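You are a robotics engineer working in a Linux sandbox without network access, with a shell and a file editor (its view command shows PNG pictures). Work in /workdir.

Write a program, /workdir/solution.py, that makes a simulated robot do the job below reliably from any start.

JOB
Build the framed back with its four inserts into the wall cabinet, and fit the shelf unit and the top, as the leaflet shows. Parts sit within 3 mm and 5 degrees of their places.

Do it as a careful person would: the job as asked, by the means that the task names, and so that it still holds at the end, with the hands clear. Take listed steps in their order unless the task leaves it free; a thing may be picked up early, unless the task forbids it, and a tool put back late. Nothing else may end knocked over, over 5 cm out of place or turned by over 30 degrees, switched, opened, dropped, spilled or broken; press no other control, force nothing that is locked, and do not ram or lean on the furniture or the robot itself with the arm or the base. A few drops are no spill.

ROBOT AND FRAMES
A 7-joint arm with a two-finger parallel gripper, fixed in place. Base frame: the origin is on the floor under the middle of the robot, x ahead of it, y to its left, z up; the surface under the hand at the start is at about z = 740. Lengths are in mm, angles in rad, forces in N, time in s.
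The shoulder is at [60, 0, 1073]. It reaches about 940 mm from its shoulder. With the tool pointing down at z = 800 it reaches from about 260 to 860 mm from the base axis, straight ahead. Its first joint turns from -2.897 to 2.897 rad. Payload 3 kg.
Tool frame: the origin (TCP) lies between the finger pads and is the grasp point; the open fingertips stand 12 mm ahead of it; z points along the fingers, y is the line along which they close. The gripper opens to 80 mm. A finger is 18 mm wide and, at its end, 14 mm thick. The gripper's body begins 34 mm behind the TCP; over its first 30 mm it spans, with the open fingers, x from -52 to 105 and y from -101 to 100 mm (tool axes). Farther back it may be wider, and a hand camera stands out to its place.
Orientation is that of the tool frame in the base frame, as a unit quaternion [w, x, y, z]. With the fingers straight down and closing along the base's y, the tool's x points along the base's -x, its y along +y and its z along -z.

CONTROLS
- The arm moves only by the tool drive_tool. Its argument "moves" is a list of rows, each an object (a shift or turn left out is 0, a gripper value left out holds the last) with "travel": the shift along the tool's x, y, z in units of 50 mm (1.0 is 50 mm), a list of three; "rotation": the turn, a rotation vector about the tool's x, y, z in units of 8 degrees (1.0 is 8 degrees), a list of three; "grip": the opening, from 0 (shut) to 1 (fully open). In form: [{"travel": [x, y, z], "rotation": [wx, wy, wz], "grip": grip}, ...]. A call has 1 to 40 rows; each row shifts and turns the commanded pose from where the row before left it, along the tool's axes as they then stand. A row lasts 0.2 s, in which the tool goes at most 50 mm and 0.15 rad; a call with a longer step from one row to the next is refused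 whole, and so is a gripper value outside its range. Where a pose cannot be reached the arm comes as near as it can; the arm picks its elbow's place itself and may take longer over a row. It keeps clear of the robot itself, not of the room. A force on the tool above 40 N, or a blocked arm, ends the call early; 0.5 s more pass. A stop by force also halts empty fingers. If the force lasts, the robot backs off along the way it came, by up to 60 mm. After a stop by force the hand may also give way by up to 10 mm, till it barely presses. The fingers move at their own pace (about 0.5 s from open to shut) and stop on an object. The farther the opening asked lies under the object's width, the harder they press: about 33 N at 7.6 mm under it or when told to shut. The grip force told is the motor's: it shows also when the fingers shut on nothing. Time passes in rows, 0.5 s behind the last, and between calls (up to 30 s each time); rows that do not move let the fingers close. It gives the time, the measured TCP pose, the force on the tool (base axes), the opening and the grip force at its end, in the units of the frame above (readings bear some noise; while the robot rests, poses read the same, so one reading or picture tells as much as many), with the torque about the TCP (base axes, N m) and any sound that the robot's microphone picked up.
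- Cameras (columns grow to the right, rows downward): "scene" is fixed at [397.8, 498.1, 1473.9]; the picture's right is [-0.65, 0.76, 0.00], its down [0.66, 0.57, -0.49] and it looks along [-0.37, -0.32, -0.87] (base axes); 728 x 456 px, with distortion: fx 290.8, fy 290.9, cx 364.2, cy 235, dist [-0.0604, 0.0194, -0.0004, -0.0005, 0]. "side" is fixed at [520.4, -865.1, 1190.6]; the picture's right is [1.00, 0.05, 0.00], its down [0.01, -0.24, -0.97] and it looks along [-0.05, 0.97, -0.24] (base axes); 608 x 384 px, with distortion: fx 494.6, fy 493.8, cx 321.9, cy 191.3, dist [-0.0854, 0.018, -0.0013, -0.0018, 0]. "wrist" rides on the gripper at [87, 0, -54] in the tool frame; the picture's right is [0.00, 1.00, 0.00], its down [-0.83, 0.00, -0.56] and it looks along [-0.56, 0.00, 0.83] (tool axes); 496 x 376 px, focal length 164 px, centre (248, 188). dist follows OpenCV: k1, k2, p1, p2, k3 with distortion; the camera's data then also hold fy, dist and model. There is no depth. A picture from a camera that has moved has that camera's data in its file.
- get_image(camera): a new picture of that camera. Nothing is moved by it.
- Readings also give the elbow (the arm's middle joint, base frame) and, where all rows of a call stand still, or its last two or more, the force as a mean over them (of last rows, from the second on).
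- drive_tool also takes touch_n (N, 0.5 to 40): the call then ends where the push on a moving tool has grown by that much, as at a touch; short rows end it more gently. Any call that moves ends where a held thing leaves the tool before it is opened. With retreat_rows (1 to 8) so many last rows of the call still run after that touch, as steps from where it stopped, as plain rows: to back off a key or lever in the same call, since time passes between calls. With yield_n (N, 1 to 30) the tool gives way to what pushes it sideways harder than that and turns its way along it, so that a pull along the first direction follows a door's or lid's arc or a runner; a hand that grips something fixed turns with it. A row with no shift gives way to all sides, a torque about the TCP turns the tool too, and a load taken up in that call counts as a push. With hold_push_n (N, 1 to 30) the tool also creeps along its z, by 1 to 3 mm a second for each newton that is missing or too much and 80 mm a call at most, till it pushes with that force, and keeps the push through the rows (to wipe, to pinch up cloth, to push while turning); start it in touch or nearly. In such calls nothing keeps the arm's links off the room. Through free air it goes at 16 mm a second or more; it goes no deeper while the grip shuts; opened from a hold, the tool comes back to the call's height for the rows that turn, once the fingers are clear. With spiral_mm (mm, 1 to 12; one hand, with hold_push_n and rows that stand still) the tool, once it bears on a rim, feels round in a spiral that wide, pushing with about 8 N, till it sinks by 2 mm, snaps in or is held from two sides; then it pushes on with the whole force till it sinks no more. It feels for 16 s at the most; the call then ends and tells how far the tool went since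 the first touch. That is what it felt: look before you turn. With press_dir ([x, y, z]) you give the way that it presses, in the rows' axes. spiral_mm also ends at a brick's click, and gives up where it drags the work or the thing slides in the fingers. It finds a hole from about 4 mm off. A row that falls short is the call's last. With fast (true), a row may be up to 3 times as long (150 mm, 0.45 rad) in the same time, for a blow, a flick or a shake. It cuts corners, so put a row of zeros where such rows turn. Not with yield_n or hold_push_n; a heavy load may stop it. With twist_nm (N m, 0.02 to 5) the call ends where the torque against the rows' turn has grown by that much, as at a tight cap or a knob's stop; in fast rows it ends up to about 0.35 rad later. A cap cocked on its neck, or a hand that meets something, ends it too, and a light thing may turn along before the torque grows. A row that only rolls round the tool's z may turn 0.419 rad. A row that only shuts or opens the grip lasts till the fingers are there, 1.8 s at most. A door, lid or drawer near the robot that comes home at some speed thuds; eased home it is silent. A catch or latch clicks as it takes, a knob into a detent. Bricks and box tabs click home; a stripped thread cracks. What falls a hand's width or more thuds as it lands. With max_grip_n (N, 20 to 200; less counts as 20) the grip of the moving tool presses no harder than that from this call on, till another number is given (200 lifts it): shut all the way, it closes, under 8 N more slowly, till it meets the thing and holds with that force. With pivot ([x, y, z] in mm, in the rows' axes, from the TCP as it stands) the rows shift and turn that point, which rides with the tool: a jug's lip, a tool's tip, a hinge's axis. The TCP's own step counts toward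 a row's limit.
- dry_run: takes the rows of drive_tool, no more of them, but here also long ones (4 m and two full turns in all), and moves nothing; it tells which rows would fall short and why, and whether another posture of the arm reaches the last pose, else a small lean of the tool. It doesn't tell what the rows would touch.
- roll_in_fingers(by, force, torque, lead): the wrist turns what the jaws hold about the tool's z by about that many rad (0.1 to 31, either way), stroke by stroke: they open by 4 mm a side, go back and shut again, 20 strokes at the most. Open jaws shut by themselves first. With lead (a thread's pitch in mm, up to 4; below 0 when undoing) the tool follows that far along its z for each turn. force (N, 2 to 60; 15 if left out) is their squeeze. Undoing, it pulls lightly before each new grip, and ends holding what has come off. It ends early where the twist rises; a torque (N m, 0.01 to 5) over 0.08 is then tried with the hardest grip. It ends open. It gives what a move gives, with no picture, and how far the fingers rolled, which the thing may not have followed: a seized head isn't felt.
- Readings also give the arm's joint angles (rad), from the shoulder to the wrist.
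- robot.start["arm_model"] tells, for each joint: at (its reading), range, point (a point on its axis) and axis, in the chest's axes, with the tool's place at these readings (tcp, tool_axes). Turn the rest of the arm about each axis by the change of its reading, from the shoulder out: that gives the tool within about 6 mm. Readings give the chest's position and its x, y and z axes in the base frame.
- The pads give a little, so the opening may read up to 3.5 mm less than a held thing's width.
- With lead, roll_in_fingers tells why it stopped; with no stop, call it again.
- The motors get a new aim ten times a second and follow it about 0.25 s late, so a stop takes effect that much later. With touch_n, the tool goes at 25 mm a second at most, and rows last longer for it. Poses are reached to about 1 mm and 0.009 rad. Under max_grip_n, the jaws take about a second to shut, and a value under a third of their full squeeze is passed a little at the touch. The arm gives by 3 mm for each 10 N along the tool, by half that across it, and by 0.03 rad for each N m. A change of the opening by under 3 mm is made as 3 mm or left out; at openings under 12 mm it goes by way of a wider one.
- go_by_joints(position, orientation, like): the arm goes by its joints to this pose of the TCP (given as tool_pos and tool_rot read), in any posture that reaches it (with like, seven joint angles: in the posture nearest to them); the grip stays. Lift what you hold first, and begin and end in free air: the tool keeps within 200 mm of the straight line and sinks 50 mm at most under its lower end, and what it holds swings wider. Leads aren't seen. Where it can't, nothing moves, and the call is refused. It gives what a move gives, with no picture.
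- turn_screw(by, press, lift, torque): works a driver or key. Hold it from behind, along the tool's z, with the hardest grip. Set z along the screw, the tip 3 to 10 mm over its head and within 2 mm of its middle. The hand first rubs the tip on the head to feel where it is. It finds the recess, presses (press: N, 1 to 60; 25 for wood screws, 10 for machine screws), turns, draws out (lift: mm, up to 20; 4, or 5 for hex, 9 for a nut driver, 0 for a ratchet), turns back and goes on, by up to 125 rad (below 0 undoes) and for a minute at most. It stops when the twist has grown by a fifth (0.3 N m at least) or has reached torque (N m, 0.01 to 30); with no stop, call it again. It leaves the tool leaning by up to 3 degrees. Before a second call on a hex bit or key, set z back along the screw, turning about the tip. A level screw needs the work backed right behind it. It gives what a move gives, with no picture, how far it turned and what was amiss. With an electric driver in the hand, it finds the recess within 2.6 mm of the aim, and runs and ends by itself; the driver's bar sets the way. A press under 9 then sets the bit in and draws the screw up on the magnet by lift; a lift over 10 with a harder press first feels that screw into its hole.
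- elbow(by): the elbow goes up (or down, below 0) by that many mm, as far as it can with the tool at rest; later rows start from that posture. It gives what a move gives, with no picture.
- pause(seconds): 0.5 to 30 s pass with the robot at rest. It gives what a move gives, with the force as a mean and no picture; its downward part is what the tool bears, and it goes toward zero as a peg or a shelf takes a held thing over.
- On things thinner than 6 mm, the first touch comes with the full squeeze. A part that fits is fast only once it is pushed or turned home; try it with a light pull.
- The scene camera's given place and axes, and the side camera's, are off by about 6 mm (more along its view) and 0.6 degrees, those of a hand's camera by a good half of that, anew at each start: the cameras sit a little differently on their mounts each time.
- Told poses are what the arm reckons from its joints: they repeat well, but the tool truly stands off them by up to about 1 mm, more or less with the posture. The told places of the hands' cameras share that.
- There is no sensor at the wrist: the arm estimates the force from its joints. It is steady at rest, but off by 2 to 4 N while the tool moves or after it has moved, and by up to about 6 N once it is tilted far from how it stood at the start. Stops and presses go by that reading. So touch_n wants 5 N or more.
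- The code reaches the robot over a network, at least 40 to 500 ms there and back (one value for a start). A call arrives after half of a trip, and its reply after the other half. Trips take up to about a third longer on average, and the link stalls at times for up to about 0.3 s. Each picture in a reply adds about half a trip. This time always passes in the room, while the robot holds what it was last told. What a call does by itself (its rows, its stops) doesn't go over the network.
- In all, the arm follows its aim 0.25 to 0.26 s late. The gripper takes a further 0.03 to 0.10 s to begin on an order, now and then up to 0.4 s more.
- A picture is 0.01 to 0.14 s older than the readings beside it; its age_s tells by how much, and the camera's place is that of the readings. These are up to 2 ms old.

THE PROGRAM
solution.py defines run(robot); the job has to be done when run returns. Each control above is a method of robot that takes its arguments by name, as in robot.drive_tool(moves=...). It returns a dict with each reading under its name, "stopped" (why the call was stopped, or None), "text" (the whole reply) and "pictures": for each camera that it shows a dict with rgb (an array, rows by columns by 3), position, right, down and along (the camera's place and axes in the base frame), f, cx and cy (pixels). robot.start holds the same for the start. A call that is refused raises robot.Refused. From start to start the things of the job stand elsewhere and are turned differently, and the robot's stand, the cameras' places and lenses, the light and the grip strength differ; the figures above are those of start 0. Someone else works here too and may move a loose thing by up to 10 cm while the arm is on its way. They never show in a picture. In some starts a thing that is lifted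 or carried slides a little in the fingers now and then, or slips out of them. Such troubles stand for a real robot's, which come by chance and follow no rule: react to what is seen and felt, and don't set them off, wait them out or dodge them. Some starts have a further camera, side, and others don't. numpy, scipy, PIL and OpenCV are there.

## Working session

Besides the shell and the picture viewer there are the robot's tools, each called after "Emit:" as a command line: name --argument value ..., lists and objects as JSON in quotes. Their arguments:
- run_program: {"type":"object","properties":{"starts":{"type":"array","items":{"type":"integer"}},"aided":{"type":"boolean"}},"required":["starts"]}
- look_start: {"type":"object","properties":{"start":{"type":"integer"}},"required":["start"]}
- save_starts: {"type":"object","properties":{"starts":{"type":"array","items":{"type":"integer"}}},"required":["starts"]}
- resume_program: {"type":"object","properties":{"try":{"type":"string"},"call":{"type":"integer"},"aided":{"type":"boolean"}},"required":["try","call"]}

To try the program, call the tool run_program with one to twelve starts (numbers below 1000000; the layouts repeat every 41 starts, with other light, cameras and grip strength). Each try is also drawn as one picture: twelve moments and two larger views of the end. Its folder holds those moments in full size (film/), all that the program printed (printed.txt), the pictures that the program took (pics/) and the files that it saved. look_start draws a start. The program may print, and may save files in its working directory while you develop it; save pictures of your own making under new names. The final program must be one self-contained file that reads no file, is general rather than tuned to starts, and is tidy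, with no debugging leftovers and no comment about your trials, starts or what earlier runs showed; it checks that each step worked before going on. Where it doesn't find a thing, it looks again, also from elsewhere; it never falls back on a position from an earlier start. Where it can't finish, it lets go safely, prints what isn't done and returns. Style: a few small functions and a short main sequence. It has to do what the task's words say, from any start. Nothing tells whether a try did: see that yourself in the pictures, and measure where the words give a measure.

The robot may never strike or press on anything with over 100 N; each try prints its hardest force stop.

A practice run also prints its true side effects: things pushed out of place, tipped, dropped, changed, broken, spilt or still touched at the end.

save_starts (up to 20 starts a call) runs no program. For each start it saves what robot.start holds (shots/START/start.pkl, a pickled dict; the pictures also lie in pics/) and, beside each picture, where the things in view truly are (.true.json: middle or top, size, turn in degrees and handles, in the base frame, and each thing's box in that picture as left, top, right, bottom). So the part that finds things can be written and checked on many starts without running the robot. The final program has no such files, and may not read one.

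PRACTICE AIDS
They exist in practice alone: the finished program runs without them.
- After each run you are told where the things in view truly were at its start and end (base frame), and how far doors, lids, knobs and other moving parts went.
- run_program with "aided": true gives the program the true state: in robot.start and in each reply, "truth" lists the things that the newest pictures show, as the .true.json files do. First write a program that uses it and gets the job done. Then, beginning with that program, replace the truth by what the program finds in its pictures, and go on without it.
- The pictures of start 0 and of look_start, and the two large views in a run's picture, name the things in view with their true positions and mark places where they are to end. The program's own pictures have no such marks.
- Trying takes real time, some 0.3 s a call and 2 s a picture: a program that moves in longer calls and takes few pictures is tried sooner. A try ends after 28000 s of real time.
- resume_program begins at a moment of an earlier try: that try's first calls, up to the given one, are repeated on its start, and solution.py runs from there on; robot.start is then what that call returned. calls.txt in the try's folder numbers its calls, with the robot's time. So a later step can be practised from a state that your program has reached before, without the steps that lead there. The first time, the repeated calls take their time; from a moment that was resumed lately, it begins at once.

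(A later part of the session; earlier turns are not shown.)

View /workdir/runs/033_start221/film.png

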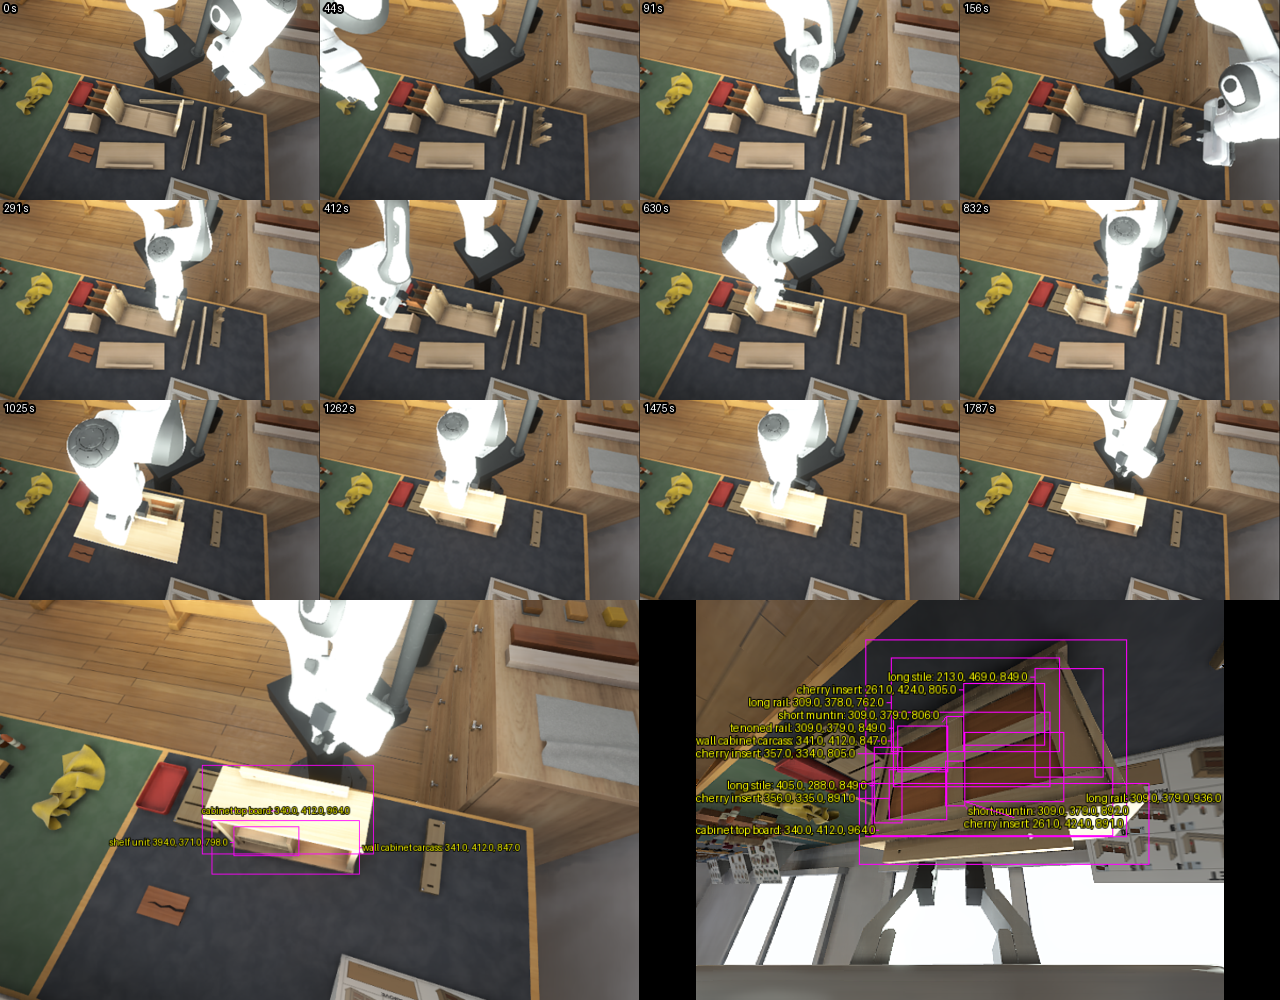

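```bash
cd /workdir; wc -l src/*.py; grep -n "STEP 12" runs/033_start221/printed.txt
```

```text
  199 src/a_geometry.py
  304 src/b_vision.py
  154 src/c_arm.py
  162 src/d_survey.py
  248 src/e_planning.py
  190 src/f_handling.py
  282 src/g_placing.py
   46 src/h_main.py
 1585 total
```

```bash
cd /workdir; awk '/STEP 12/{f=1} f' runs/033_start221/printed.txt | head -150 | cut -c1-220
```

```text
(no output)
```

```bash
cd /workdir; cat src/g_placing.py src/h_main.py
```

```text
# ---------------------------------------------------------------- fitting in

BACK = -46                          # the middle plane of the framed back, in the carcass's frame
FRAME = [(BOTTOM_RAIL, [pose(0, BACK, 7)]),
         (STILE, [pose(-132, BACK, 26, rz=180), pose(132, BACK, 26)])]
FILLING = [(MUNTIN, [pose(0, BACK, 26)]),
           (INSERT, [pose(-65.5, BACK, 31), pose(65.5, BACK, 31)]),
           (MID_RAIL, [pose(0, BACK, 95)]),
           (SHELF, [pose(67, 6.2, 10)]),
           (MUNTIN, [pose(0, BACK, 112)]),
           (INSERT, [pose(-65.5, BACK, 117), pose(65.5, BACK, 117)]),
           (TOP_RAIL, [pose(0, BACK, 181)]),
           (TOP, [pose(0, 0, 205)])]
NUDGES = (0, 0), (0, -0.9), (0, 0.7), (1, -0.4), (-1, -0.4), (0, -1.7), (2.5, 0), (-2.5, 0)


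def refit(thing, view, scene, tight, loose, frame=None):
    """Fit a thing that has probably stayed put; the loose fit counts only where it is clearly a better one."""
    moved, others = Thing(thing.shape, thing.pose), without(thing, scene)
    before = thing.pose
    score, moved_score = fit(thing, [view], others, tight, frame), fit(moved, [view], others, loose, frame)
    F = pose(*thing.middle) if frame is None else frame
    print("   fit %s %.2f" % (thing.name, score), offset(F, thing.pose @ inv(before) @ F), "%.2f" % moved_score, offset(F, moved.pose @ inv(before) @ F))
    if moved_score > score + 0.04:
        thing.pose = moved.pose
    return max(score, moved_score)


def edge_on(load):
    """Whether a load is held by its faces, so that the camera lies in its plane."""
    return abs(load.place[1, 1]) > 0.9


def track_load(load, view, scene):
    """Bring the load's place in the hand up to date."""
    pads = load.pose @ pose(*inv(load.place)[:3, 3])
    if load.shape in FLAT and edge_on(load):
        before = load.place
        score = fit(load, [view], scene, (0.01, 0.5, 0.01, 0.3, 0.01, 0.3), pads)
        print("   held %.2f" % score, offset(before, load.place))
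    elif load.shape in RAILS and edge_on(load):
        refit(load, view, scene, (0.01, 0.5, 0.2, 0.3, 0.1, 0.3), (0.01, 0.5, 5, 0.3, 2.5, 0.3), pads)
    else:
        refit(load, view, scene, (0.7, 0.7, 0.7, 0.7, 0.7, 0.3), (1.5, 1.5, 5, 3, 3, 0.5), pose(*pads[:3, 3]))


def observe(arm, seat, scene, *earlier, slide=0, pivot=0):
    """Take a picture and update the load and what its seat is in; a flat load may have slid or pivoted by so much."""
    view, base, screens = arm.look(), seat.carrier, scene + [arm.load]
    if pivot and arm.load.shape in FLAT and edge_on(arm.load):
        arm.load.place = slipped(arm.load, [*earlier, view], scene, slide, pivot)
    track_load(arm.load, view, scene)
    view.as_expected, tight = True, (0.6, 0.6, 0.4, 0.01, 0.01, 0.15)
    if base and not in_cabinet(seat):
        fit(base, [view], screens, tight, carried=riders(base, scene))
    elif base and in_sight(base, [view], screens):
        view.as_expected = refit(base, view, screens, tight, (3, 3, 0.6, 0.01, 0.01, 1)) > 0.35
    return view


def origin(seat):
    """The frame at a seat that has the axes of what the seat is in."""
    return (seat.carrier.pose if seat.carrier else np.eye(4)) @ pose(*seat.place[:3, 3])


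def misplaced(part, seat):
    """How far a part is off a seat."""
    return offset(origin(seat), part.pose @ inv(seat.pose) @ origin(seat))


def at(z, x=0, y=0, rx=0, ry=0, rz=0):
    """A point on the way in, as an offset from the seat."""
    return np.array([x, y, z, rx, ry, rz], float)


def in_cabinet(thing):
    return bool(thing.carrier) and thing.carrier.shape is CARCASS


def gate(height, to, x=0, y=0):
    """A leg past a narrow place at a height, with two halts before it for the arm to settle."""
    return [at(z, x, y) for z in (height + 7, height + 4, to)]


def legs(seat):
    """The way into a seat, as lists of points; the first leg only leads to the start."""
    shape, out, stiles = seat.shape, np.sign(seat.place[0, 3]), 181 - seat.place[2, 3]
    if not in_cabinet(seat):
        return [[at(26)], gate(11, -3)]
    if shape in (BOTTOM_RAIL, TOP_RAIL):    # in from behind, one end first
        return [[at(15, -2, -22, rz=3)], [at(15, -2, -10, rz=3), at(15, 1.5, -10, rz=3), at(15, 1.5, -4), at(15, 0.5, 0.5)],
                [at(14), at(2 + 4 * (shape is TOP_RAIL))], [at(-3)]]
    if shape is STILE:                      # into the groove, then along it to the mortise
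        return [[at(26, -3 * out)], gate(11, 7, -3 * out), [at(7, out), at(-3, out / 2)]]
    if shape is MID_RAIL:
        return [[at(106, -2.5, -4.7, -30, 3)], [at(55)], gate(11, -3)]
    if shape is INSERT and stiles > 100:    # into the stile's groove, then outward past the muntin's tenon
        return [[at(167, -2 * out)], gate(150, 145, -2 * out), [at(90, out)] + gate(75, 70, out), [at(59, out)], gate(6, -3)]
    if shape is INSERT:
        return [[at(92, out / 2)], gate(75, 70, out / 2), [at(59, out / 2)], gate(6, -3)]
    if shape is SHELF:
        return [[at(24, -4)], gate(4, -3)]
    return [[at(26)], gate(11 if shape is MUNTIN else 8, -3)]


def waypoint(seat, point):
    """A part's pose at a point of its way in. The back can tip backward, so its parts keep a little to the front."""
    return origin(seat) @ pose(*point + at(0, y=0.15 * (seat.place[1, 3] == BACK))) @ inv(origin(seat)) @ seat.pose


def height_left(load, seat):
    """How far the highest point of the load's lower side is above its seat."""
    corners = list(itertools.product(*np.c_[load.shape.low, load.shape.high]))
    now, seated = (apply(inv(origin(seat)) @ thing.pose, corners)[:, 2] for thing in (load, seat))
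    return (now - seated)[seated < seated.min() + 1].max()


def jiggle(arm, seat):
    """Work the load to and fro under a light push."""
    shifts = [(0, 0), (0, -1.4), (1.8, -0.5), (0, 1), (-1.8, -0.5), (0, -1.4), (0, 0.8), (0, 0)]
    arm.slide(*[pose(*origin(seat)[:3, :3] @ (x, y, -2)) @ arm.aim for x, y in shifts], step=1.5)


def follow(arm, leg, nudge, seat):
    """Take the load along a leg of its way in, up to where it meets something; returns whether it felt resistance."""
    for point in leg:
        for attempt in range(2):
            stopped = steer(arm, waypoint(seat, point + nudge), touch_n=8)
            off = misplaced(arm.load, seat)
            print("   at", point + nudge, off, "STOP" if stopped else "")
            if not stopped or off[2] < point[2] + 2:
                break
            if off[2] < 1.3 or off[2] > 13 or attempt:
                return True
            jiggle(arm, seat)
    return off[2] > point[2] + 0.7


def thread(arm, seat, scene):
    """Work the middle rail between the stiles: one end first, and leaning so that its tenons' corners find the grooves."""
    for y in (0, -1.2, 0.8, -2.4):
        for z, x, tilt in ((106, -2.5, 3), (90.3, -2.5, 3), (90.3, 1.3, 3), (84.3, 1.3, 0), (75, 0.3, 0)):
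            steer(arm, waypoint(seat, at(z, x, y - 4.7, -30, tilt)), touch_n=6)
        landed = misplaced(arm.load, seat)[2]
        for point in (at(-0.3, 0, -3.2, -30), at(-1.5, 0, -2, -30), at(-6.5, 0, 0.6), at(-8.5, 0, 0.2)):
            steer(arm, waypoint(seat, point + at(landed, 0, y)), touch_n=12)
        observe(arm, seat, scene)
        print("   thread %.1f" % landed, misplaced(arm.load, seat), "left %.1f" % height_left(arm.load, seat))
        if height_left(arm.load, seat) < 76.5:
            return True
        print("   RETRY")
        arm.slide(raised(arm.aim, 25), step=8)
    return False


def approach(arm, seat, start, scene):
    """Bring the load to the start of its way in, measuring it and the carcass as it comes down.

    The top would hide the carcass, so it comes down before it.
    """
    height = max(40, 240 - seat.place[2, 3] - start[2]) if in_cabinet(seat) else 25
    for _ in range(3):
        joints = descent(waypoint(seat, start) @ inv(arm.load.place), height + 20, arm, scene)
        aside = solve(pose(*130 * scene[0].pose[:3, 1]) @ link_poses(joints)[-1], joints)
        travel(arm, aside if seat.shape is TOP and in_cabinet(seat) and aside is not None else joints, scene)
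        view = arm.look()
        arm.slide(raised(arm.aim, -20))
        view = observe(arm, seat, scene, view, slide=26, pivot=12)
        if view.as_expected:
            arm.lag[:] = 0
            arm.slide(*[waypoint(seat, start + at(z)) @ inv(arm.load.place) for z in (height, 0)], step=25, touch_n=10)
            return observe(arm, seat, scene, view, slide=10, pivot=5)
        find_again(arm, scene[0], scene)
    raise Trouble("the carcass is not seen from above")


def insert(arm, seat, scene):
    """Take the load into its seat; where it is held up, back off and try a little to the side. Returns whether it is in."""
    way = legs(seat)
    approach(arm, seat, way[0][0], scene)
    if seat.shape is MID_RAIL and in_cabinet(seat) and not thread(arm, seat, scene):
        return False
    for leg in way[1:]:
        goal = leg[-1][2]
        for nudge in NUDGES:
            resisted = follow(arm, leg, at(0, *nudge), seat)
            observe(arm, seat, scene, slide=0.5, pivot=7 * (resisted and arm.load.shape is INSERT and goal > 0))
            left = height_left(arm.load, seat)
            print("   end", misplaced(arm.load, seat), "left %.1f" % left)
            if left < max(0, goal) + 2.3:
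                break
            print("   RETRY")
            arm.slide(raised(arm.aim, 8))
            ahead = [point for point in leg if point[2] < left]
            leg = gate(left, 0, *ahead[0][:2])[:2] + ahead
        else:
            return False
    return True


def redness(part, view, scene):
    """How red most of a flat part's face is, as far as a view shows it."""
    x, z = np.meshgrid(*[np.linspace(-0.6, 0.6, 8)] * 2)
    y = np.full_like(x, 1.1 * np.sign(apply(inv(part.pose), view.camera[:3, 3])[1]))
    grid = apply(part.pose, part.shape.middle + np.dstack([x, y, z]) * (part.shape.high - part.shape.middle))
    level, weight = view.brightness(grid, red=True)
    seen = (weight.ravel() > 0) & view.unhidden(grid.reshape(-1, 3), scene)
    return np.percentile(level.ravel()[seen], 20) if seen.any() else np.nan


def inspect(arm, part, scene):
    """Look at the cabinet from before or behind, from up to four places; returns whether a part is seen in its seat."""
    carcass, choices = scene[0], []
    for heading, pitch in itertools.product((-90, -60, -120, 90, 60, 120)[:3 if part.shape is SHELF else 6], (-30, -10)):
        tool = carcass.pose @ pose(part.place[0, 3] / 2, BACK, 270, rz=heading) @ pose(x=-90, ry=pitch) @ DOWN
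        cost, joints = reach(tool, 0, arm.opening, scene)
        if joints is not None:
            choices.append((cost + (pitch + 30) / 5 + abs(abs(heading) - 90) / 15 + abs(joints - arm.joints).max(), joints))
    for _, joints in sorted(choices, key=lambda choice: choice[0])[:4]:
        with contextlib.suppress(Unreachable):
            travel(arm, joints, scene)
            view, known = arm.look(), carcass.pose
            fit(carcass, [view], scene, (3, 3, 1, 0.01, 0.01, 0.7))
            twin = Thing(part.shape, part.pose)
            score = fit(twin, [view], without(part, scene), (0.6, 0.6, 0.6, 0.3, 0.3, 0.2))
            print("   seen %.2f" % score, misplaced(twin, part), offset(known, carcass.pose))
            there = score > 0.33
            if part.shape is INSERT:
                there = redness(part, view, scene) > redness(first(STILE, scene), view, scene) + 0.15
            miss, carcass.pose = norm(twin.middle - part.middle), known
            if there and miss < 3:
                return True
    return False


def put_back(arm, scene):
    """Come down with the load to where it was taken from, or near there, and let go."""
    arm.slide(raised(arm.aim, max(0, BENCH + 250 - arm.load.pose[2, 3])), step=15)
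    home = arm.home
    for seat in itertools.chain([home], () if home.carrier else spots(home, LIES[lie(home.pose)], scene)):
        if reach(seat.pose @ inv(arm.load.place), 90, arm.opening, scene)[1] is not None:
            if not insert(arm, seat, scene):
                arm.slide(raised(arm.aim, -20), step=5, touch_n=8)
            return release(arm, seat, scene)
    raise Trouble(f"there is no place to put the {arm.load.name} down")


def recover(arm, scene):
    """Find the part that has slipped out of the fingers: at its old place or under the hand."""
    part, arm.load = arm.load, None
    print("! dropped", part.name, "at", part.middle, "home", arm.home.middle)
    if norm((part.middle - arm.home.middle)[:2]) < 60:
        part.place, part.carrier = arm.home.place, arm.home.carrier
    else:
        part.place, part.carrier = raised(part.pose, BENCH - part.middle[2]), None
    scene.append(part)
    arm.slide(raised(arm.pose, 60))
    find_again(arm, part, scene)


def install(arm, shape, seats, scene):
    """Put a part of a shape into one of the seats. A fallen one is stood up first; one that does not go in is taken anew."""
    for _ in range(7):
        try:
            seat = fetch(arm, shape, seats, scene)
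            part = arm.load
            if not insert(arm, seat, scene):
                print("! put back")
                put_back(arm, scene)
                continue
            release(arm, seat, scene)
        except Dropped:
            recover(arm, scene)
            continue
        if in_cabinet(seat):
            if inspect(arm, part, scene):
                return
            raise Trouble(f"the {part.name} is not seen in its place")
        print("! stood up", part.name, lie(part.pose))
    raise Trouble(f"the {NAMES[shape]} does not go in")


# ---------------------------------------------------------------- the job

def open_seats(shape, places, scene):
    return vacant([Thing(shape, place, scene[0]) for place in places], scene)


def make_room(arm, steps, scene):
    """Shift in good time the parts that the hand could not get at later."""
    later = list(scene)
    for seat in [seat for shape, places in steps for seat in open_seats(shape, places, scene)]:
        for _ in range(3):
            part, hold = choose_part(seat.shape, [seat], later)
            plan = not hold and not part.carrier and choose_shift(part, [seat], scene, later)
            try:
                if not plan or shift(arm, plan, scene):
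                    break
            except Dropped:
                recover(arm, scene)
        later = without(part, later) + [seat]


def build(arm, steps, scene):
    for shape, places in steps:
        while seats := open_seats(shape, places, scene):
            install(arm, shape, seats, scene)


def give_up(arm, scene, trouble):
    """Put down what the hand holds, lift the hand clear and tell what is left to do."""
    with contextlib.suppress(Trouble, arm.robot.Refused):
        if arm.load:
            put_back(arm, scene)
        arm.slide(raised(arm.pose, 60), step=15)
    left = [NAMES[shape] for shape, places in FRAME + FILLING for _ in (open_seats(shape, places, scene) if scene else places)]
    print(f"Not done, as {trouble}. Still to fit: {', '.join(left) or 'nothing'}.")


def run(robot):
    arm, scene = Arm(robot), []
    try:
        survey(arm, scene)
        build(arm, FRAME, scene)
        make_room(arm, FILLING, scene)
        build(arm, FILLING, scene)
    except (Trouble, robot.Refused) as trouble:
        give_up(arm, scene, trouble)
```

```bash
cd /workdir; ls runs/033_start221; cat dev/show.sh; grep -n "STEP" runs/033_start221/log.txt | tail -3; awk '/STEP 12/{f=1} f' runs/033_start221/log.txt | grep -v "^CALL" | head -170 | cut -c1-200
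```

```text
calls.pkl
calls.txt
film
film.png
log.txt
pics
printed.txt
solution.py
state113.pkl
state150.pkl
state183.pkl
state231.pkl
state278.pkl
state28.pkl
state328.pkl
state363.pkl
state396.pkl
state437.pkl
state478.pkl
state533.pkl
state74.pkl
state996.pkl
#!/bin/sh
cat /workdir/runs/$1/log.txt | grep -v '#.*w=[0-9.]* $' | grep -v '#.*picture' | sed 's/p=\[[^]]*\]//; s/ T=\[[^]]*\]//; s/  */ /g; s/the force on the tool changed.*/touch/'
665:STEP 10 insert
730:STEP 11 top rail
812:STEP 12 top
STEP 12 top
   hold top 0.6 [  -0.  -46.  -28.   -0.   -0. -180.] [0. 0. 0. 0. 0. 0.]
  #534 drive t=996.8 p=[373.0, 444.5, 1010.0] F=[-0.2, 0.4, 0.3] T=[-0.03, 0.25, 0.2] w=16.9 
   travel 40 2 [0, 0]
  #535 go_by t=1004.0 p=[524.0, 567.5, 858.4] F=[-0.1, -0.8, -0.8] T=[0.2, 0.05, 0.16] w=16.9 
  #537 picture
   watch [('carcass', 0.88), ('top', 0.95)]
   far fit 0.95 [-1.5  -0.81  0.16  0.08 -0.14 -0.07]
  #538 drive t=1009.0 p=[525.9, 567.7, 808.4] F=[-0.5, 0.0, 0.4] T=[0.12, 0.18, 0.07] w=16.9 
  #540 picture
   near fit 0.94 [-0.09  0.13 -0.19  0.06  0.03  0.04]
  #541 drive t=1013.7 p=[525.5, 567.4, 768.6] F=[1.1, 0.7, 1.5] T=[0.17, 0.27, 0.21] w=16.9 
  #542 drive t=1015.0 p=[525.3, 567.3, 768.5] F=[1.1, 1.1, 1.4] T=[0.09, 0.36, 0.18] w=11.9 
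   gripped 11.9 [ 0.52 -0.05 -0.69 -0.03 -0.13  0.02]
  #543 drive t=1017.1 p=[525.5, 567.6, 798.7] F=[-1.0, -0.8, -4.6] T=[0.2, 0.02, 0.05] w=11.9 
  #544 drive t=1018.5 p=[525.6, 567.7, 857.2] F=[-0.7, -0.6, -4.1] T=[0.36, 0.08, 0.16] w=11.9 
   travel 40 3 [0, 0]
  #545 go_by t=1023.7 p=[375.4, 437.8, 1199.9] F=[0.8, 0.5, -3.6] T=[0.0, 0.43, 0.06] w=11.9 
  #546 go_by t=1025.2 p=[400.7, 473.2, 1059.4] F=[0.8, -0.2, -3.2] T=[0.17, 0.2, 0.13] w=11.9 
  #548 picture
  #549 drive t=1028.2 p=[401.2, 473.1, 1041.0] F=[0.1, 0.1, -4.5] T=[0.11, 0.26, 0.17] w=11.9 
  #551 picture
   fit top 0.77 [ 0.08  0.09 -0.52 -0.03  0.07  0.06] 0.77 [ 0.09  0.09 -0.57 -0.02  0.04  0.06]
   fit carcass 0.52 [-0.05  0.07 -0.51 -0.   -0.   -0.12] 0.70 [-2.11 -3.8  -0.03  0.    0.    0.26]
  #552 drive t=1038.1 p=[308.2, 375.7, 1000.6] F=[0.8, 0.9, -3.3] T=[-0.03, 0.26, 0.14] w=11.9 
  #554 picture
   fit top 0.94 [-0.17 -0.18  0.47 -0.12  0.12  0.11] 0.94 [-0.19 -0.2   0.52 -0.12  0.15  0.13]
  #555 drive t=1041.8 p=[308.9, 374.9, 989.1] F=[-0.3, 0.3, -2.3] T=[0.01, 0.15, 0.12] w=11.9 
   at [ 0.  0. 15.  0.  0.  0.] [ 0.57 -0.68 14.67 -0.26  0.16  0.07] 
  #556 drive t=1043.2 p=[309.0, 375.8, 986.6] F=[-0.1, -0.2, -3.4] T=[0.0, 0.2, 0.13] w=11.9 
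   at [ 0.  0. 12.  0.  0.  0.] [-0.07  0.05 12.17 -0.26  0.16  0.18] 
  #557 drive t=1045.0 p=[308.6, 375.8, 981.4] F=[-1.0, -0.8, -2.6] T=[0.16, 0.23, 0.15] w=11.9 stopped in row 4: the force on the tool changed by as much a
   at [ 0.  0. -3.  0.  0.  0.] [-0.12 -0.1   7.15 -0.02 -0.12  0.07] STOP
  #558 drive t=1048.7 p=[308.0, 376.4, 981.2] F=[-2.6, 2.0, 2.2] T=[0.14, 0.2, 0.16] w=11.9 
  #559 drive t=1050.3 p=[307.8, 376.0, 981.1] F=[-0.8, 1.1, -1.9] T=[-0.06, 0.39, 0.15] w=11.9 stopped in row 3: the force on the tool changed by as much a
   at [ 0.  0. -3.  0.  0.  0.] [-0.94 -0.33  7.14  0.34 -0.1   0.18] STOP
  #561 picture
   fit top 0.93 [-0.04 -0.04  0.2   0.   -0.07  0.05] 0.93 [-0.04 -0.04  0.22  0.   -0.06  0.05]
   end [-0.04 -0.12  7.62  0.05 -0.04  0.09] left 7.8
   RETRY
  #562 drive t=1053.5 p=[309.1, 376.2, 988.8] F=[-1.0, -0.6, -3.8] T=[0.01, 0.22, 0.03] w=11.9 
  #563 drive t=1054.5 p=[308.4, 375.4, 988.4] F=[-0.9, 0.8, -3.7] T=[-0.09, 0.31, 0.0] w=11.9 
   at [ 0.   -0.9  14.77  0.    0.    0.  ] [ 0.28 -0.64 14.28 -0.12 -0.1  -0.29] 
  #564 drive t=1056.0 p=[308.5, 375.3, 985.5] F=[-0.5, -0.8, -2.6] T=[0.03, 0.34, 0.03] w=11.9 
   at [ 0.   -0.9  11.77  0.    0.    0.  ] [ 0.42 -0.64 11.38 -0.12 -0.1  -0.29] 
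  #565 drive t=1057.6 p=[308.7, 375.3, 981.3] F=[0.7, -0.1, -1.9] T=[-0.03, 0.26, 0.16] w=11.9 stopped in row 4: the force on the tool changed by as much a
   at [ 0.  -0.9 -3.   0.   0.   0. ] [ 0.6  -0.42  7.3   0.03 -0.16 -0.29] STOP
  #566 drive t=1061.3 p=[307.7, 375.3, 981.4] F=[-2.4, -0.4, 4.3] T=[0.11, 0.32, 0.14] w=11.9 
  #567 drive t=1062.8 p=[307.6, 375.4, 981.4] F=[-0.1, 0.3, -0.9] T=[0.12, 0.47, 0.16] w=11.9 stopped in row 3: the force on the tool changed by as much a
   at [ 0.  -0.9 -3.   0.   0.   0. ] [-0.34 -1.08  7.45  0.09 -0.01 -0.29] STOP
  #569 picture
   fit top 0.93 [ 0.01  0.01  0.12 -0.03 -0.12  0.  ] 0.93 [ 0.01  0.01  0.12 -0.03 -0.12  0.  ]
   end [ 0.79 -0.56  7.6  -0.12 -0.04 -0.34] left 7.8
   RETRY
  #570 drive t=1065.9 p=[308.7, 375.4, 988.4] F=[-1.0, -1.2, -4.0] T=[0.17, 0.19, -0.01] w=11.9 
  #571 drive t=1067.1 p=[310.2, 375.7, 988.3] F=[0.9, -0.2, -3.6] T=[0.03, 0.37, 0.01] w=11.9 
   at [ 0.    0.7  14.84  0.    0.    0.  ] [ 0.86  0.75 14.19 -0.27  0.32  0.08] 
  #572 drive t=1068.6 p=[310.0, 376.3, 985.4] F=[0.5, 0.3, -3.0] T=[-0.1, 0.28, 0.07] w=11.9 
   at [ 0.    0.7  11.84  0.    0.    0.  ] [ 0.31  1.05 11.29 -0.27  0.32  0.08] 
  #573 drive t=1070.1 p=[310.0, 376.5, 981.2] F=[-1.7, -0.5, -0.3] T=[-0.11, 0.1, 0.09] w=11.9 stopped in row 4: the force on the tool changed by as much a
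   at [ 0.   0.7 -3.   0.   0.   0. ] [0.2  1.35 7.33 0.03 0.2  0.12] STOP
  #574 drive t=1073.8 p=[309.6, 376.9, 981.0] F=[-2.1, -0.7, 3.0] T=[0.28, 0.2, 0.29] w=11.9 
  #575 drive t=1075.3 p=[309.5, 376.8, 981.0] F=[-0.1, -0.6, -0.8] T=[-0.04, 0.06, 0.02] w=11.9 stopped in row 3: the force on the tool changed by as much a
   at [ 0.   0.7 -3.   0.   0.   0. ] [-0.34  1.17  7.04 -0.08  0.15  0.12] STOP
  #577 picture
   fit top 0.95 [ 0.    0.    0.32 -0.21 -0.2  -0.01] 0.95 [ 0.    0.    0.34 -0.21 -0.19 -0.  ]
   end [ 0.65  1.3   7.43 -0.36 -0.    0.05] left 7.8
   RETRY
  #578 drive t=1078.7 p=[310.1, 376.3, 988.9] F=[0.7, 1.0, -5.2] T=[-0.11, 0.35, -0.01] w=11.9 
  #579 drive t=1079.9 p=[309.5, 375.2, 988.5] F=[0.3, 0.3, -4.6] T=[-0.1, 0.38, 0.0] w=11.9 
   at [ 1.   -0.4  14.81  0.    0.    0.  ] [ 0.95 -0.18 14.55 -0.45 -0.15  0.07] 
  #580 drive t=1081.4 p=[309.5, 375.3, 985.2] F=[0.3, 0.0, -4.2] T=[-0.08, 0.34, 0.16] w=11.9 
   at [ 1.   -0.4  11.81  0.    0.    0.  ] [ 0.88 -0.1  11.25 -0.45 -0.15  0.07] 
  #581 drive t=1082.8 p=[309.7, 374.2, 981.2] F=[-0.5, 0.1, -2.2] T=[0.08, 0.3, 0.08] w=11.9 stopped in row 3: the force on the tool changed by as much a
   at [ 1.  -0.4 -3.   0.   0.   0. ] [ 1.72 -0.64  7.42 -0.24 -0.07  0.11] STOP
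  #582 drive t=1086.5 p=[309.5, 374.5, 980.9] F=[-0.3, -0.2, 0.3] T=[0.21, 0.19, 0.21] w=11.9 
  #583 drive t=1088.0 p=[309.5, 374.3, 981.0] F=[-0.3, 0.5, -1.2] T=[0.06, 0.21, 0.14] w=11.9 stopped in row 3: the force on the tool changed by as much a
   at [ 1.  -0.4 -3.   0.   0.   0. ] [ 1.54 -0.63  7.34 -0.09 -0.13  0.11] STOP
  #585 picture
   fit top 0.95 [ 0.01  0.01  0.07  0.02  0.01 -0.01] 0.95 [ 0.01  0.01  0.07  0.02  0.01 -0.01]
   end [ 1.5  -0.65  7.35 -0.29 -0.03  0.01] left 7.7
   RETRY
  #586 drive t=1091.1 p=[309.3, 374.1, 988.5] F=[-0.3, 0.8, -5.2] T=[-0.14, 0.22, 0.04] w=11.9 
  #587 drive t=1092.4 p=[308.2, 376.6, 987.9] F=[0.7, -0.3, -4.0] T=[-0.05, 0.34, 0.04] w=11.9 
   at [-1.   -0.4  14.74  0.    0.    0.  ] [-0.69  0.03 14.16 -0.28  0.06 -0.4 ] 
  #588 drive t=1093.8 p=[307.3, 376.8, 985.4] F=[0.5, -0.6, -2.7] T=[0.04, 0.18, 0.07] w=11.9 
   at [-1.   -0.4  11.74  0.    0.    0.  ] [-1.47 -0.44 11.66 -0.28  0.06 -0.4 ] 
  #589 drive t=1095.6 p=[307.6, 376.7, 980.9] F=[-1.0, -0.7, -1.6] T=[-0.13, 0.04, -0.05] w=11.9 stopped in row 4: the force on the tool changed by as much a
   at [-1.  -0.4 -3.   0.   0.   0. ] [-1.19 -0.12  7.45  0.08  0.08 -0.4 ] STOP
  #590 drive t=1099.3 p=[306.9, 376.2, 980.6] F=[-2.9, -1.0, 4.3] T=[0.08, 0.11, 0.05] w=11.9 
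  #591 drive t=1100.9 p=[306.9, 376.3, 980.4] F=[-0.2, -0.7, -2.8] T=[0.14, 0.24, 0.15] w=11.9 stopped in row 3: the force on the tool changed by as much a
   at [-1.  -0.4 -3.   0.   0.   0. ] [-1.42 -0.8   7.1   0.27 -0.09 -0.3 ] STOP
  #593 picture
   fit top 0.94 [ 0.    0.    0.11 -0.04 -0.03 -0.01] 0.94 [ 0.    0.    0.12 -0.04 -0.03 -0.01]
   end [-1.75 -0.98  7.1  -0.11 -0.04  0.09] left 7.3
   RETRY
  #594 drive t=1104.0 p=[306.7, 376.0, 987.8] F=[-0.5, 0.3, -3.0] T=[-0.04, 0.21, 0.03] w=11.9 
  #595 drive t=1105.3 p=[308.1, 374.1, 987.8] F=[-1.0, 1.5, -2.9] T=[-0.11, 0.14, 0.03] w=11.9 
   at [ 0.   -1.7  14.32  0.    0.    0.  ] [ 0.32 -1.98 13.94 -0.57  0.39  0.21] 
  #596 drive t=1106.7 p=[308.6, 374.6, 984.6] F=[-0.3, 0.1, -2.6] T=[0.07, 0.13, 0.1] w=11.9 
   at [ 0.   -1.7  11.32  0.    0.    0.  ] [ 0.34 -1.27 10.74 -0.57  0.39  0.21] 
  #597 drive t=1108.4 p=[308.6, 375.1, 980.9] F=[0.2, -0.4, -1.5] T=[0.14, 0.16, 0.1] w=11.9 stopped in row 4: the force on the tool changed by as much a
   at [ 0.  -1.7 -3.   0.   0.   0. ] [ 0.1  -0.68  7.4  -0.12  0.2   0.21] STOP
  #598 drive t=1112.1 p=[307.6, 375.3, 980.8] F=[-2.5, -0.9, 3.3] T=[0.42, 0.23, 0.32] w=11.9 
  #599 drive t=1113.6 p=[307.2, 374.9, 980.8] F=[-1.6, -0.4, -1.0] T=[0.33, 0.26, 0.21] w=11.9 stopped in row 3: the force on the tool changed by as much a
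   at [ 0.  -1.7 -3.   0.   0.   0. ] [-0.72 -1.77  7.33 -0.08  0.09  0.21] STOP
  #601 picture
   fit top 0.94 [ 0.01  0.01  0.12 -0.09 -0.14 -0.01] 0.94 [ 0.01  0.01  0.13 -0.09 -0.14 -0.01]
   end [ 0.23 -0.72  7.52 -0.24 -0.02  0.17] left 7.8
   RETRY
  #602 drive t=1116.7 p=[308.5, 374.8, 988.4] F=[-0.3, 0.4, -4.4] T=[0.04, 0.25, 0.02] w=11.9 
  #603 drive t=1118.2 p=[311.9, 374.8, 987.6] F=[-0.3, 0.7, -3.7] T=[-0.08, 0.23, 0.0] w=11.9 
   at [ 2.5   0.   14.83  0.    0.    0.  ] [ 2.85  1.2  13.91 -0.51 -0.13  0.2 ] 
  #604 drive t=1119.7 p=[311.2, 374.0, 984.2] F=[0.3, 0.6, -2.8] T=[-0.1, 0.32, 0.1] w=11.9 
   at [ 2.5   0.   11.83  0.    0.    0.  ] [ 2.9   0.14 10.51 -0.51 -0.13  0.2 ] 
  #605 drive t=1121.4 p=[311.1, 374.3, 980.6] F=[-0.2, -0.5, -1.9] T=[0.12, 0.08, 0.07] w=11.9 stopped in row 4: the force on the tool changed by as much a
   at [ 2.5  0.  -3.   0.   0.   0. ] [ 2.61  0.48  7.2  -0.15 -0.11  0.19] STOP
  #606 drive t=1125.1 p=[310.5, 374.4, 980.5] F=[-2.0, 1.1, 3.7] T=[0.4, 0.2, 0.23] w=11.9 
  #607 drive t=1126.7 p=[310.2, 374.0, 980.3] F=[-0.2, -0.7, -1.4] T=[0.02, 0.18, 0.12] w=11.9 stopped in row 4: the force on the tool changed by as much a
   at [ 2.5  0.  -3.   0.   0.   0. ] [ 2.1  -0.24  7.1   0.1  -0.13  0.3 ] STOP
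  #609 picture
   fit top 0.94 [-0.01 -0.01  0.18  0.03  0.04  0.01] 0.94 [-0.02 -0.02  0.2   0.03  0.05  0.02]
   end [ 3.48  0.38  7.27 -0.16 -0.04 -0.32] left 7.5
   RETRY
  #610 drive t=1129.8 p=[311.2, 373.7, 988.2] F=[-0.5, 0.7, -3.9] T=[-0.04, 0.15, 0.11] w=11.9 
  #611 drive t=1131.5 p=[308.3, 378.0, 987.6] F=[0.2, 0.0, -3.7] T=[-0.06, 0.19, 0.32] w=11.9 
   at [-2.5   0.   14.55  0.    0.    0.  ] [-1.74  1.23 14.45 -0.05 -0.02 -0.16] 
  #612 drive t=1133.1 p=[307.4, 377.8, 984.0] F=[-0.2, -0.2, -4.4] T=[-0.08, 0.22, 0.24] w=11.9 
   at [-2.5   0.   11.55  0.    0.    0.  ] [-2.22  0.42 10.77 -0.16 -0.06 -0.16] 
  #613 drive t=1134.7 p=[307.3, 378.0, 980.5] F=[0.1, 0.8, -3.1] T=[-0.17, 0.18, 0.29] w=11.9 stopped in row 3: the force on the tool changed by as much a
   at [-2.5  0.  -3.   0.   0.   0. ] [-2.45  0.55  7.35 -0.05 -0.02 -0.16] STOP
  #614 drive t=1138.4 p=[306.5, 378.0, 980.4] F=[-2.2, -1.0, 3.1] T=[0.11, 0.25, 0.22] w=11.9 
  #615 drive t=1140.1 p=[306.7, 377.5, 980.3] F=[0.7, -0.8, -2.0] T=[0.09, 0.36, 0.25] w=11.9 stopped in row 4: the force on the tool changed by as much a
   at [-2.5  0.  -3.   0.   0.   0. ] [-2.62 -0.22  7.15 -0.05 -0.02 -0.05] STOP
  #617 picture
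   fit top 0.93 [-0.02 -0.02  0.25 -0.08 -0.09  0.02] 0.93 [-0.02 -0.02  0.27 -0.08 -0.08  0.03]
   end [-2.26  0.43  7.45 -0.24 -0.02 -0.22] left 7.8
   RETRY
  #618 drive t=1143.2 p=[307.1, 377.9, 988.0] F=[0.2, 0.7, -4.3] T=[-0.15, 0.41, 0.09] w=11.9 
! put back
  #619 drive t=1144.5 p=[307.4, 378.3, 1017.6] F=[-0.8, -2.2, -4.8] T=[0.14, 0.18, 0.16] w=11.9 
   travel 38 3 [0, 0]
  #620 go_by t=1149.8 p=[402.3, 418.0, 1200.0] F=[-0.5, 0.9, -4.4] T=[0.14, 0.03, 0.17] w=11.9 
  #621 go_by t=1152.3 p=[526.0, 567.4, 839.0] F=[-1.2, -0.1, -3.3] T=[0.28, 0.0, 0.26] w=11.9 
  #623 picture
  #624 drive t=1155.4 p=[525.2, 566.7, 818.1] F=[-0.1, -0.3, -3.6] T=[0.16, 0.2, 0.26] w=11.9 
  #626 picture
   fit top 0.89 [ 0.02  0.03 -0.18  0.02 -0.18  0.  ] 0.89 [ 0.02  0.03 -0.18  0.02 -0.18  0.  ]
  #627 drive t=1159.5 p=[525.4, 566.6, 793.6] F=[-0.5, -0.2, -2.5] T=[0.28, -0.05, 0.31] w=11.9 
  #629 picture
   fit top 0.96 [-0.01 -0.02 -0.09 -0.01  0.11 -0.02] 0.96 [-0.01 -0.02 -0.1  -0.01  0.12 -0.02]
  #630 drive t=1163.1 p=[525.7, 567.2, 786.1] F=[-0.3, 0.2, -2.0] T=[0.15, -0.05, 0.34] w=11.9 
   at [ 0.  0. 18.  0.  0.  0.] [ 0.55  0.   18.64 -0.01 -0.04  0.07] 
  #631 drive t=1164.6 p=[525.5, 566.8, 782.5] F=[0.0, -0.8, -1.9] T=[0.33, -0.01, 0.38] w=11.9 
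   at [ 0.  0. 15.  0.  0.  0.] [ 0.35 -0.4  15.04 -0.01 -0.04  0.07] 
  #632 drive t=1166.9 p=[525.5, 567.6, 767.1] F=[0.5, -0.4, -1.8] T=[0.36, 0.1, 0.25] w=11.9 stopped in row 4: the force on the tool changed by as much a
   at [ 0.  0. -3.  0.  0.  0.] [ 0.35  0.4  -0.36 -0.01 -0.04  0.07] STOP
  #634 picture
   fit top 0.96 [-0.01 -0.01  0.12 -0.08 -0.1  -0.  ] 0.96 [-0.01 -0.01  0.14 -0.08 -0.11 -0.  ]
   end [-0.05 -0.33 -0.14 -0.15 -0.04 -0.06] left 0.3
  #635 drive t=1170.2 p=[525.3, 567.0, 767.3] F=[1.1, 0.4, 1.0] T=[0.16, 0.36, 0.16] w=16.9 
  #636 drive t=1171.9 p=[524.5, 566.1, 797.2] F=[0.6, -0.3, -1.5] T=[0.18, 0.16, 0.09] w=16.9 
  #637 drive t=1173.2 p=[524.2, 565.7, 846.9] F=[0.0, 0.2, -0.6] T=[0.01, 0.17, 0.09] w=16.9 
   hold top 0.6 [  -0.  -46.  -28.   -0.   -0. -180.] [0. 0. 0. 0. 0. 0.]
  #638 drive t=1174.3 p=[524.4, 565.9, 847.0] F=[-0.5, -0.1, -0.2] T=[0.01, 0.1, 0.06] w=16.9 
   travel 40 2 [0, 0]
  #639 go_by t=1175.4 p=[526.2, 566.8, 858.0] F=[-0.3, 1.0, -0.9] T=[-0.14, 0.11, 0.12] w=16.9 
  #641 picture
   watch [('carcass', 0.88), ('top', 0.94)]
   far fit 0.94 [ 0.3   0.53  0.27 -0.01 -0.   -0.11]
```

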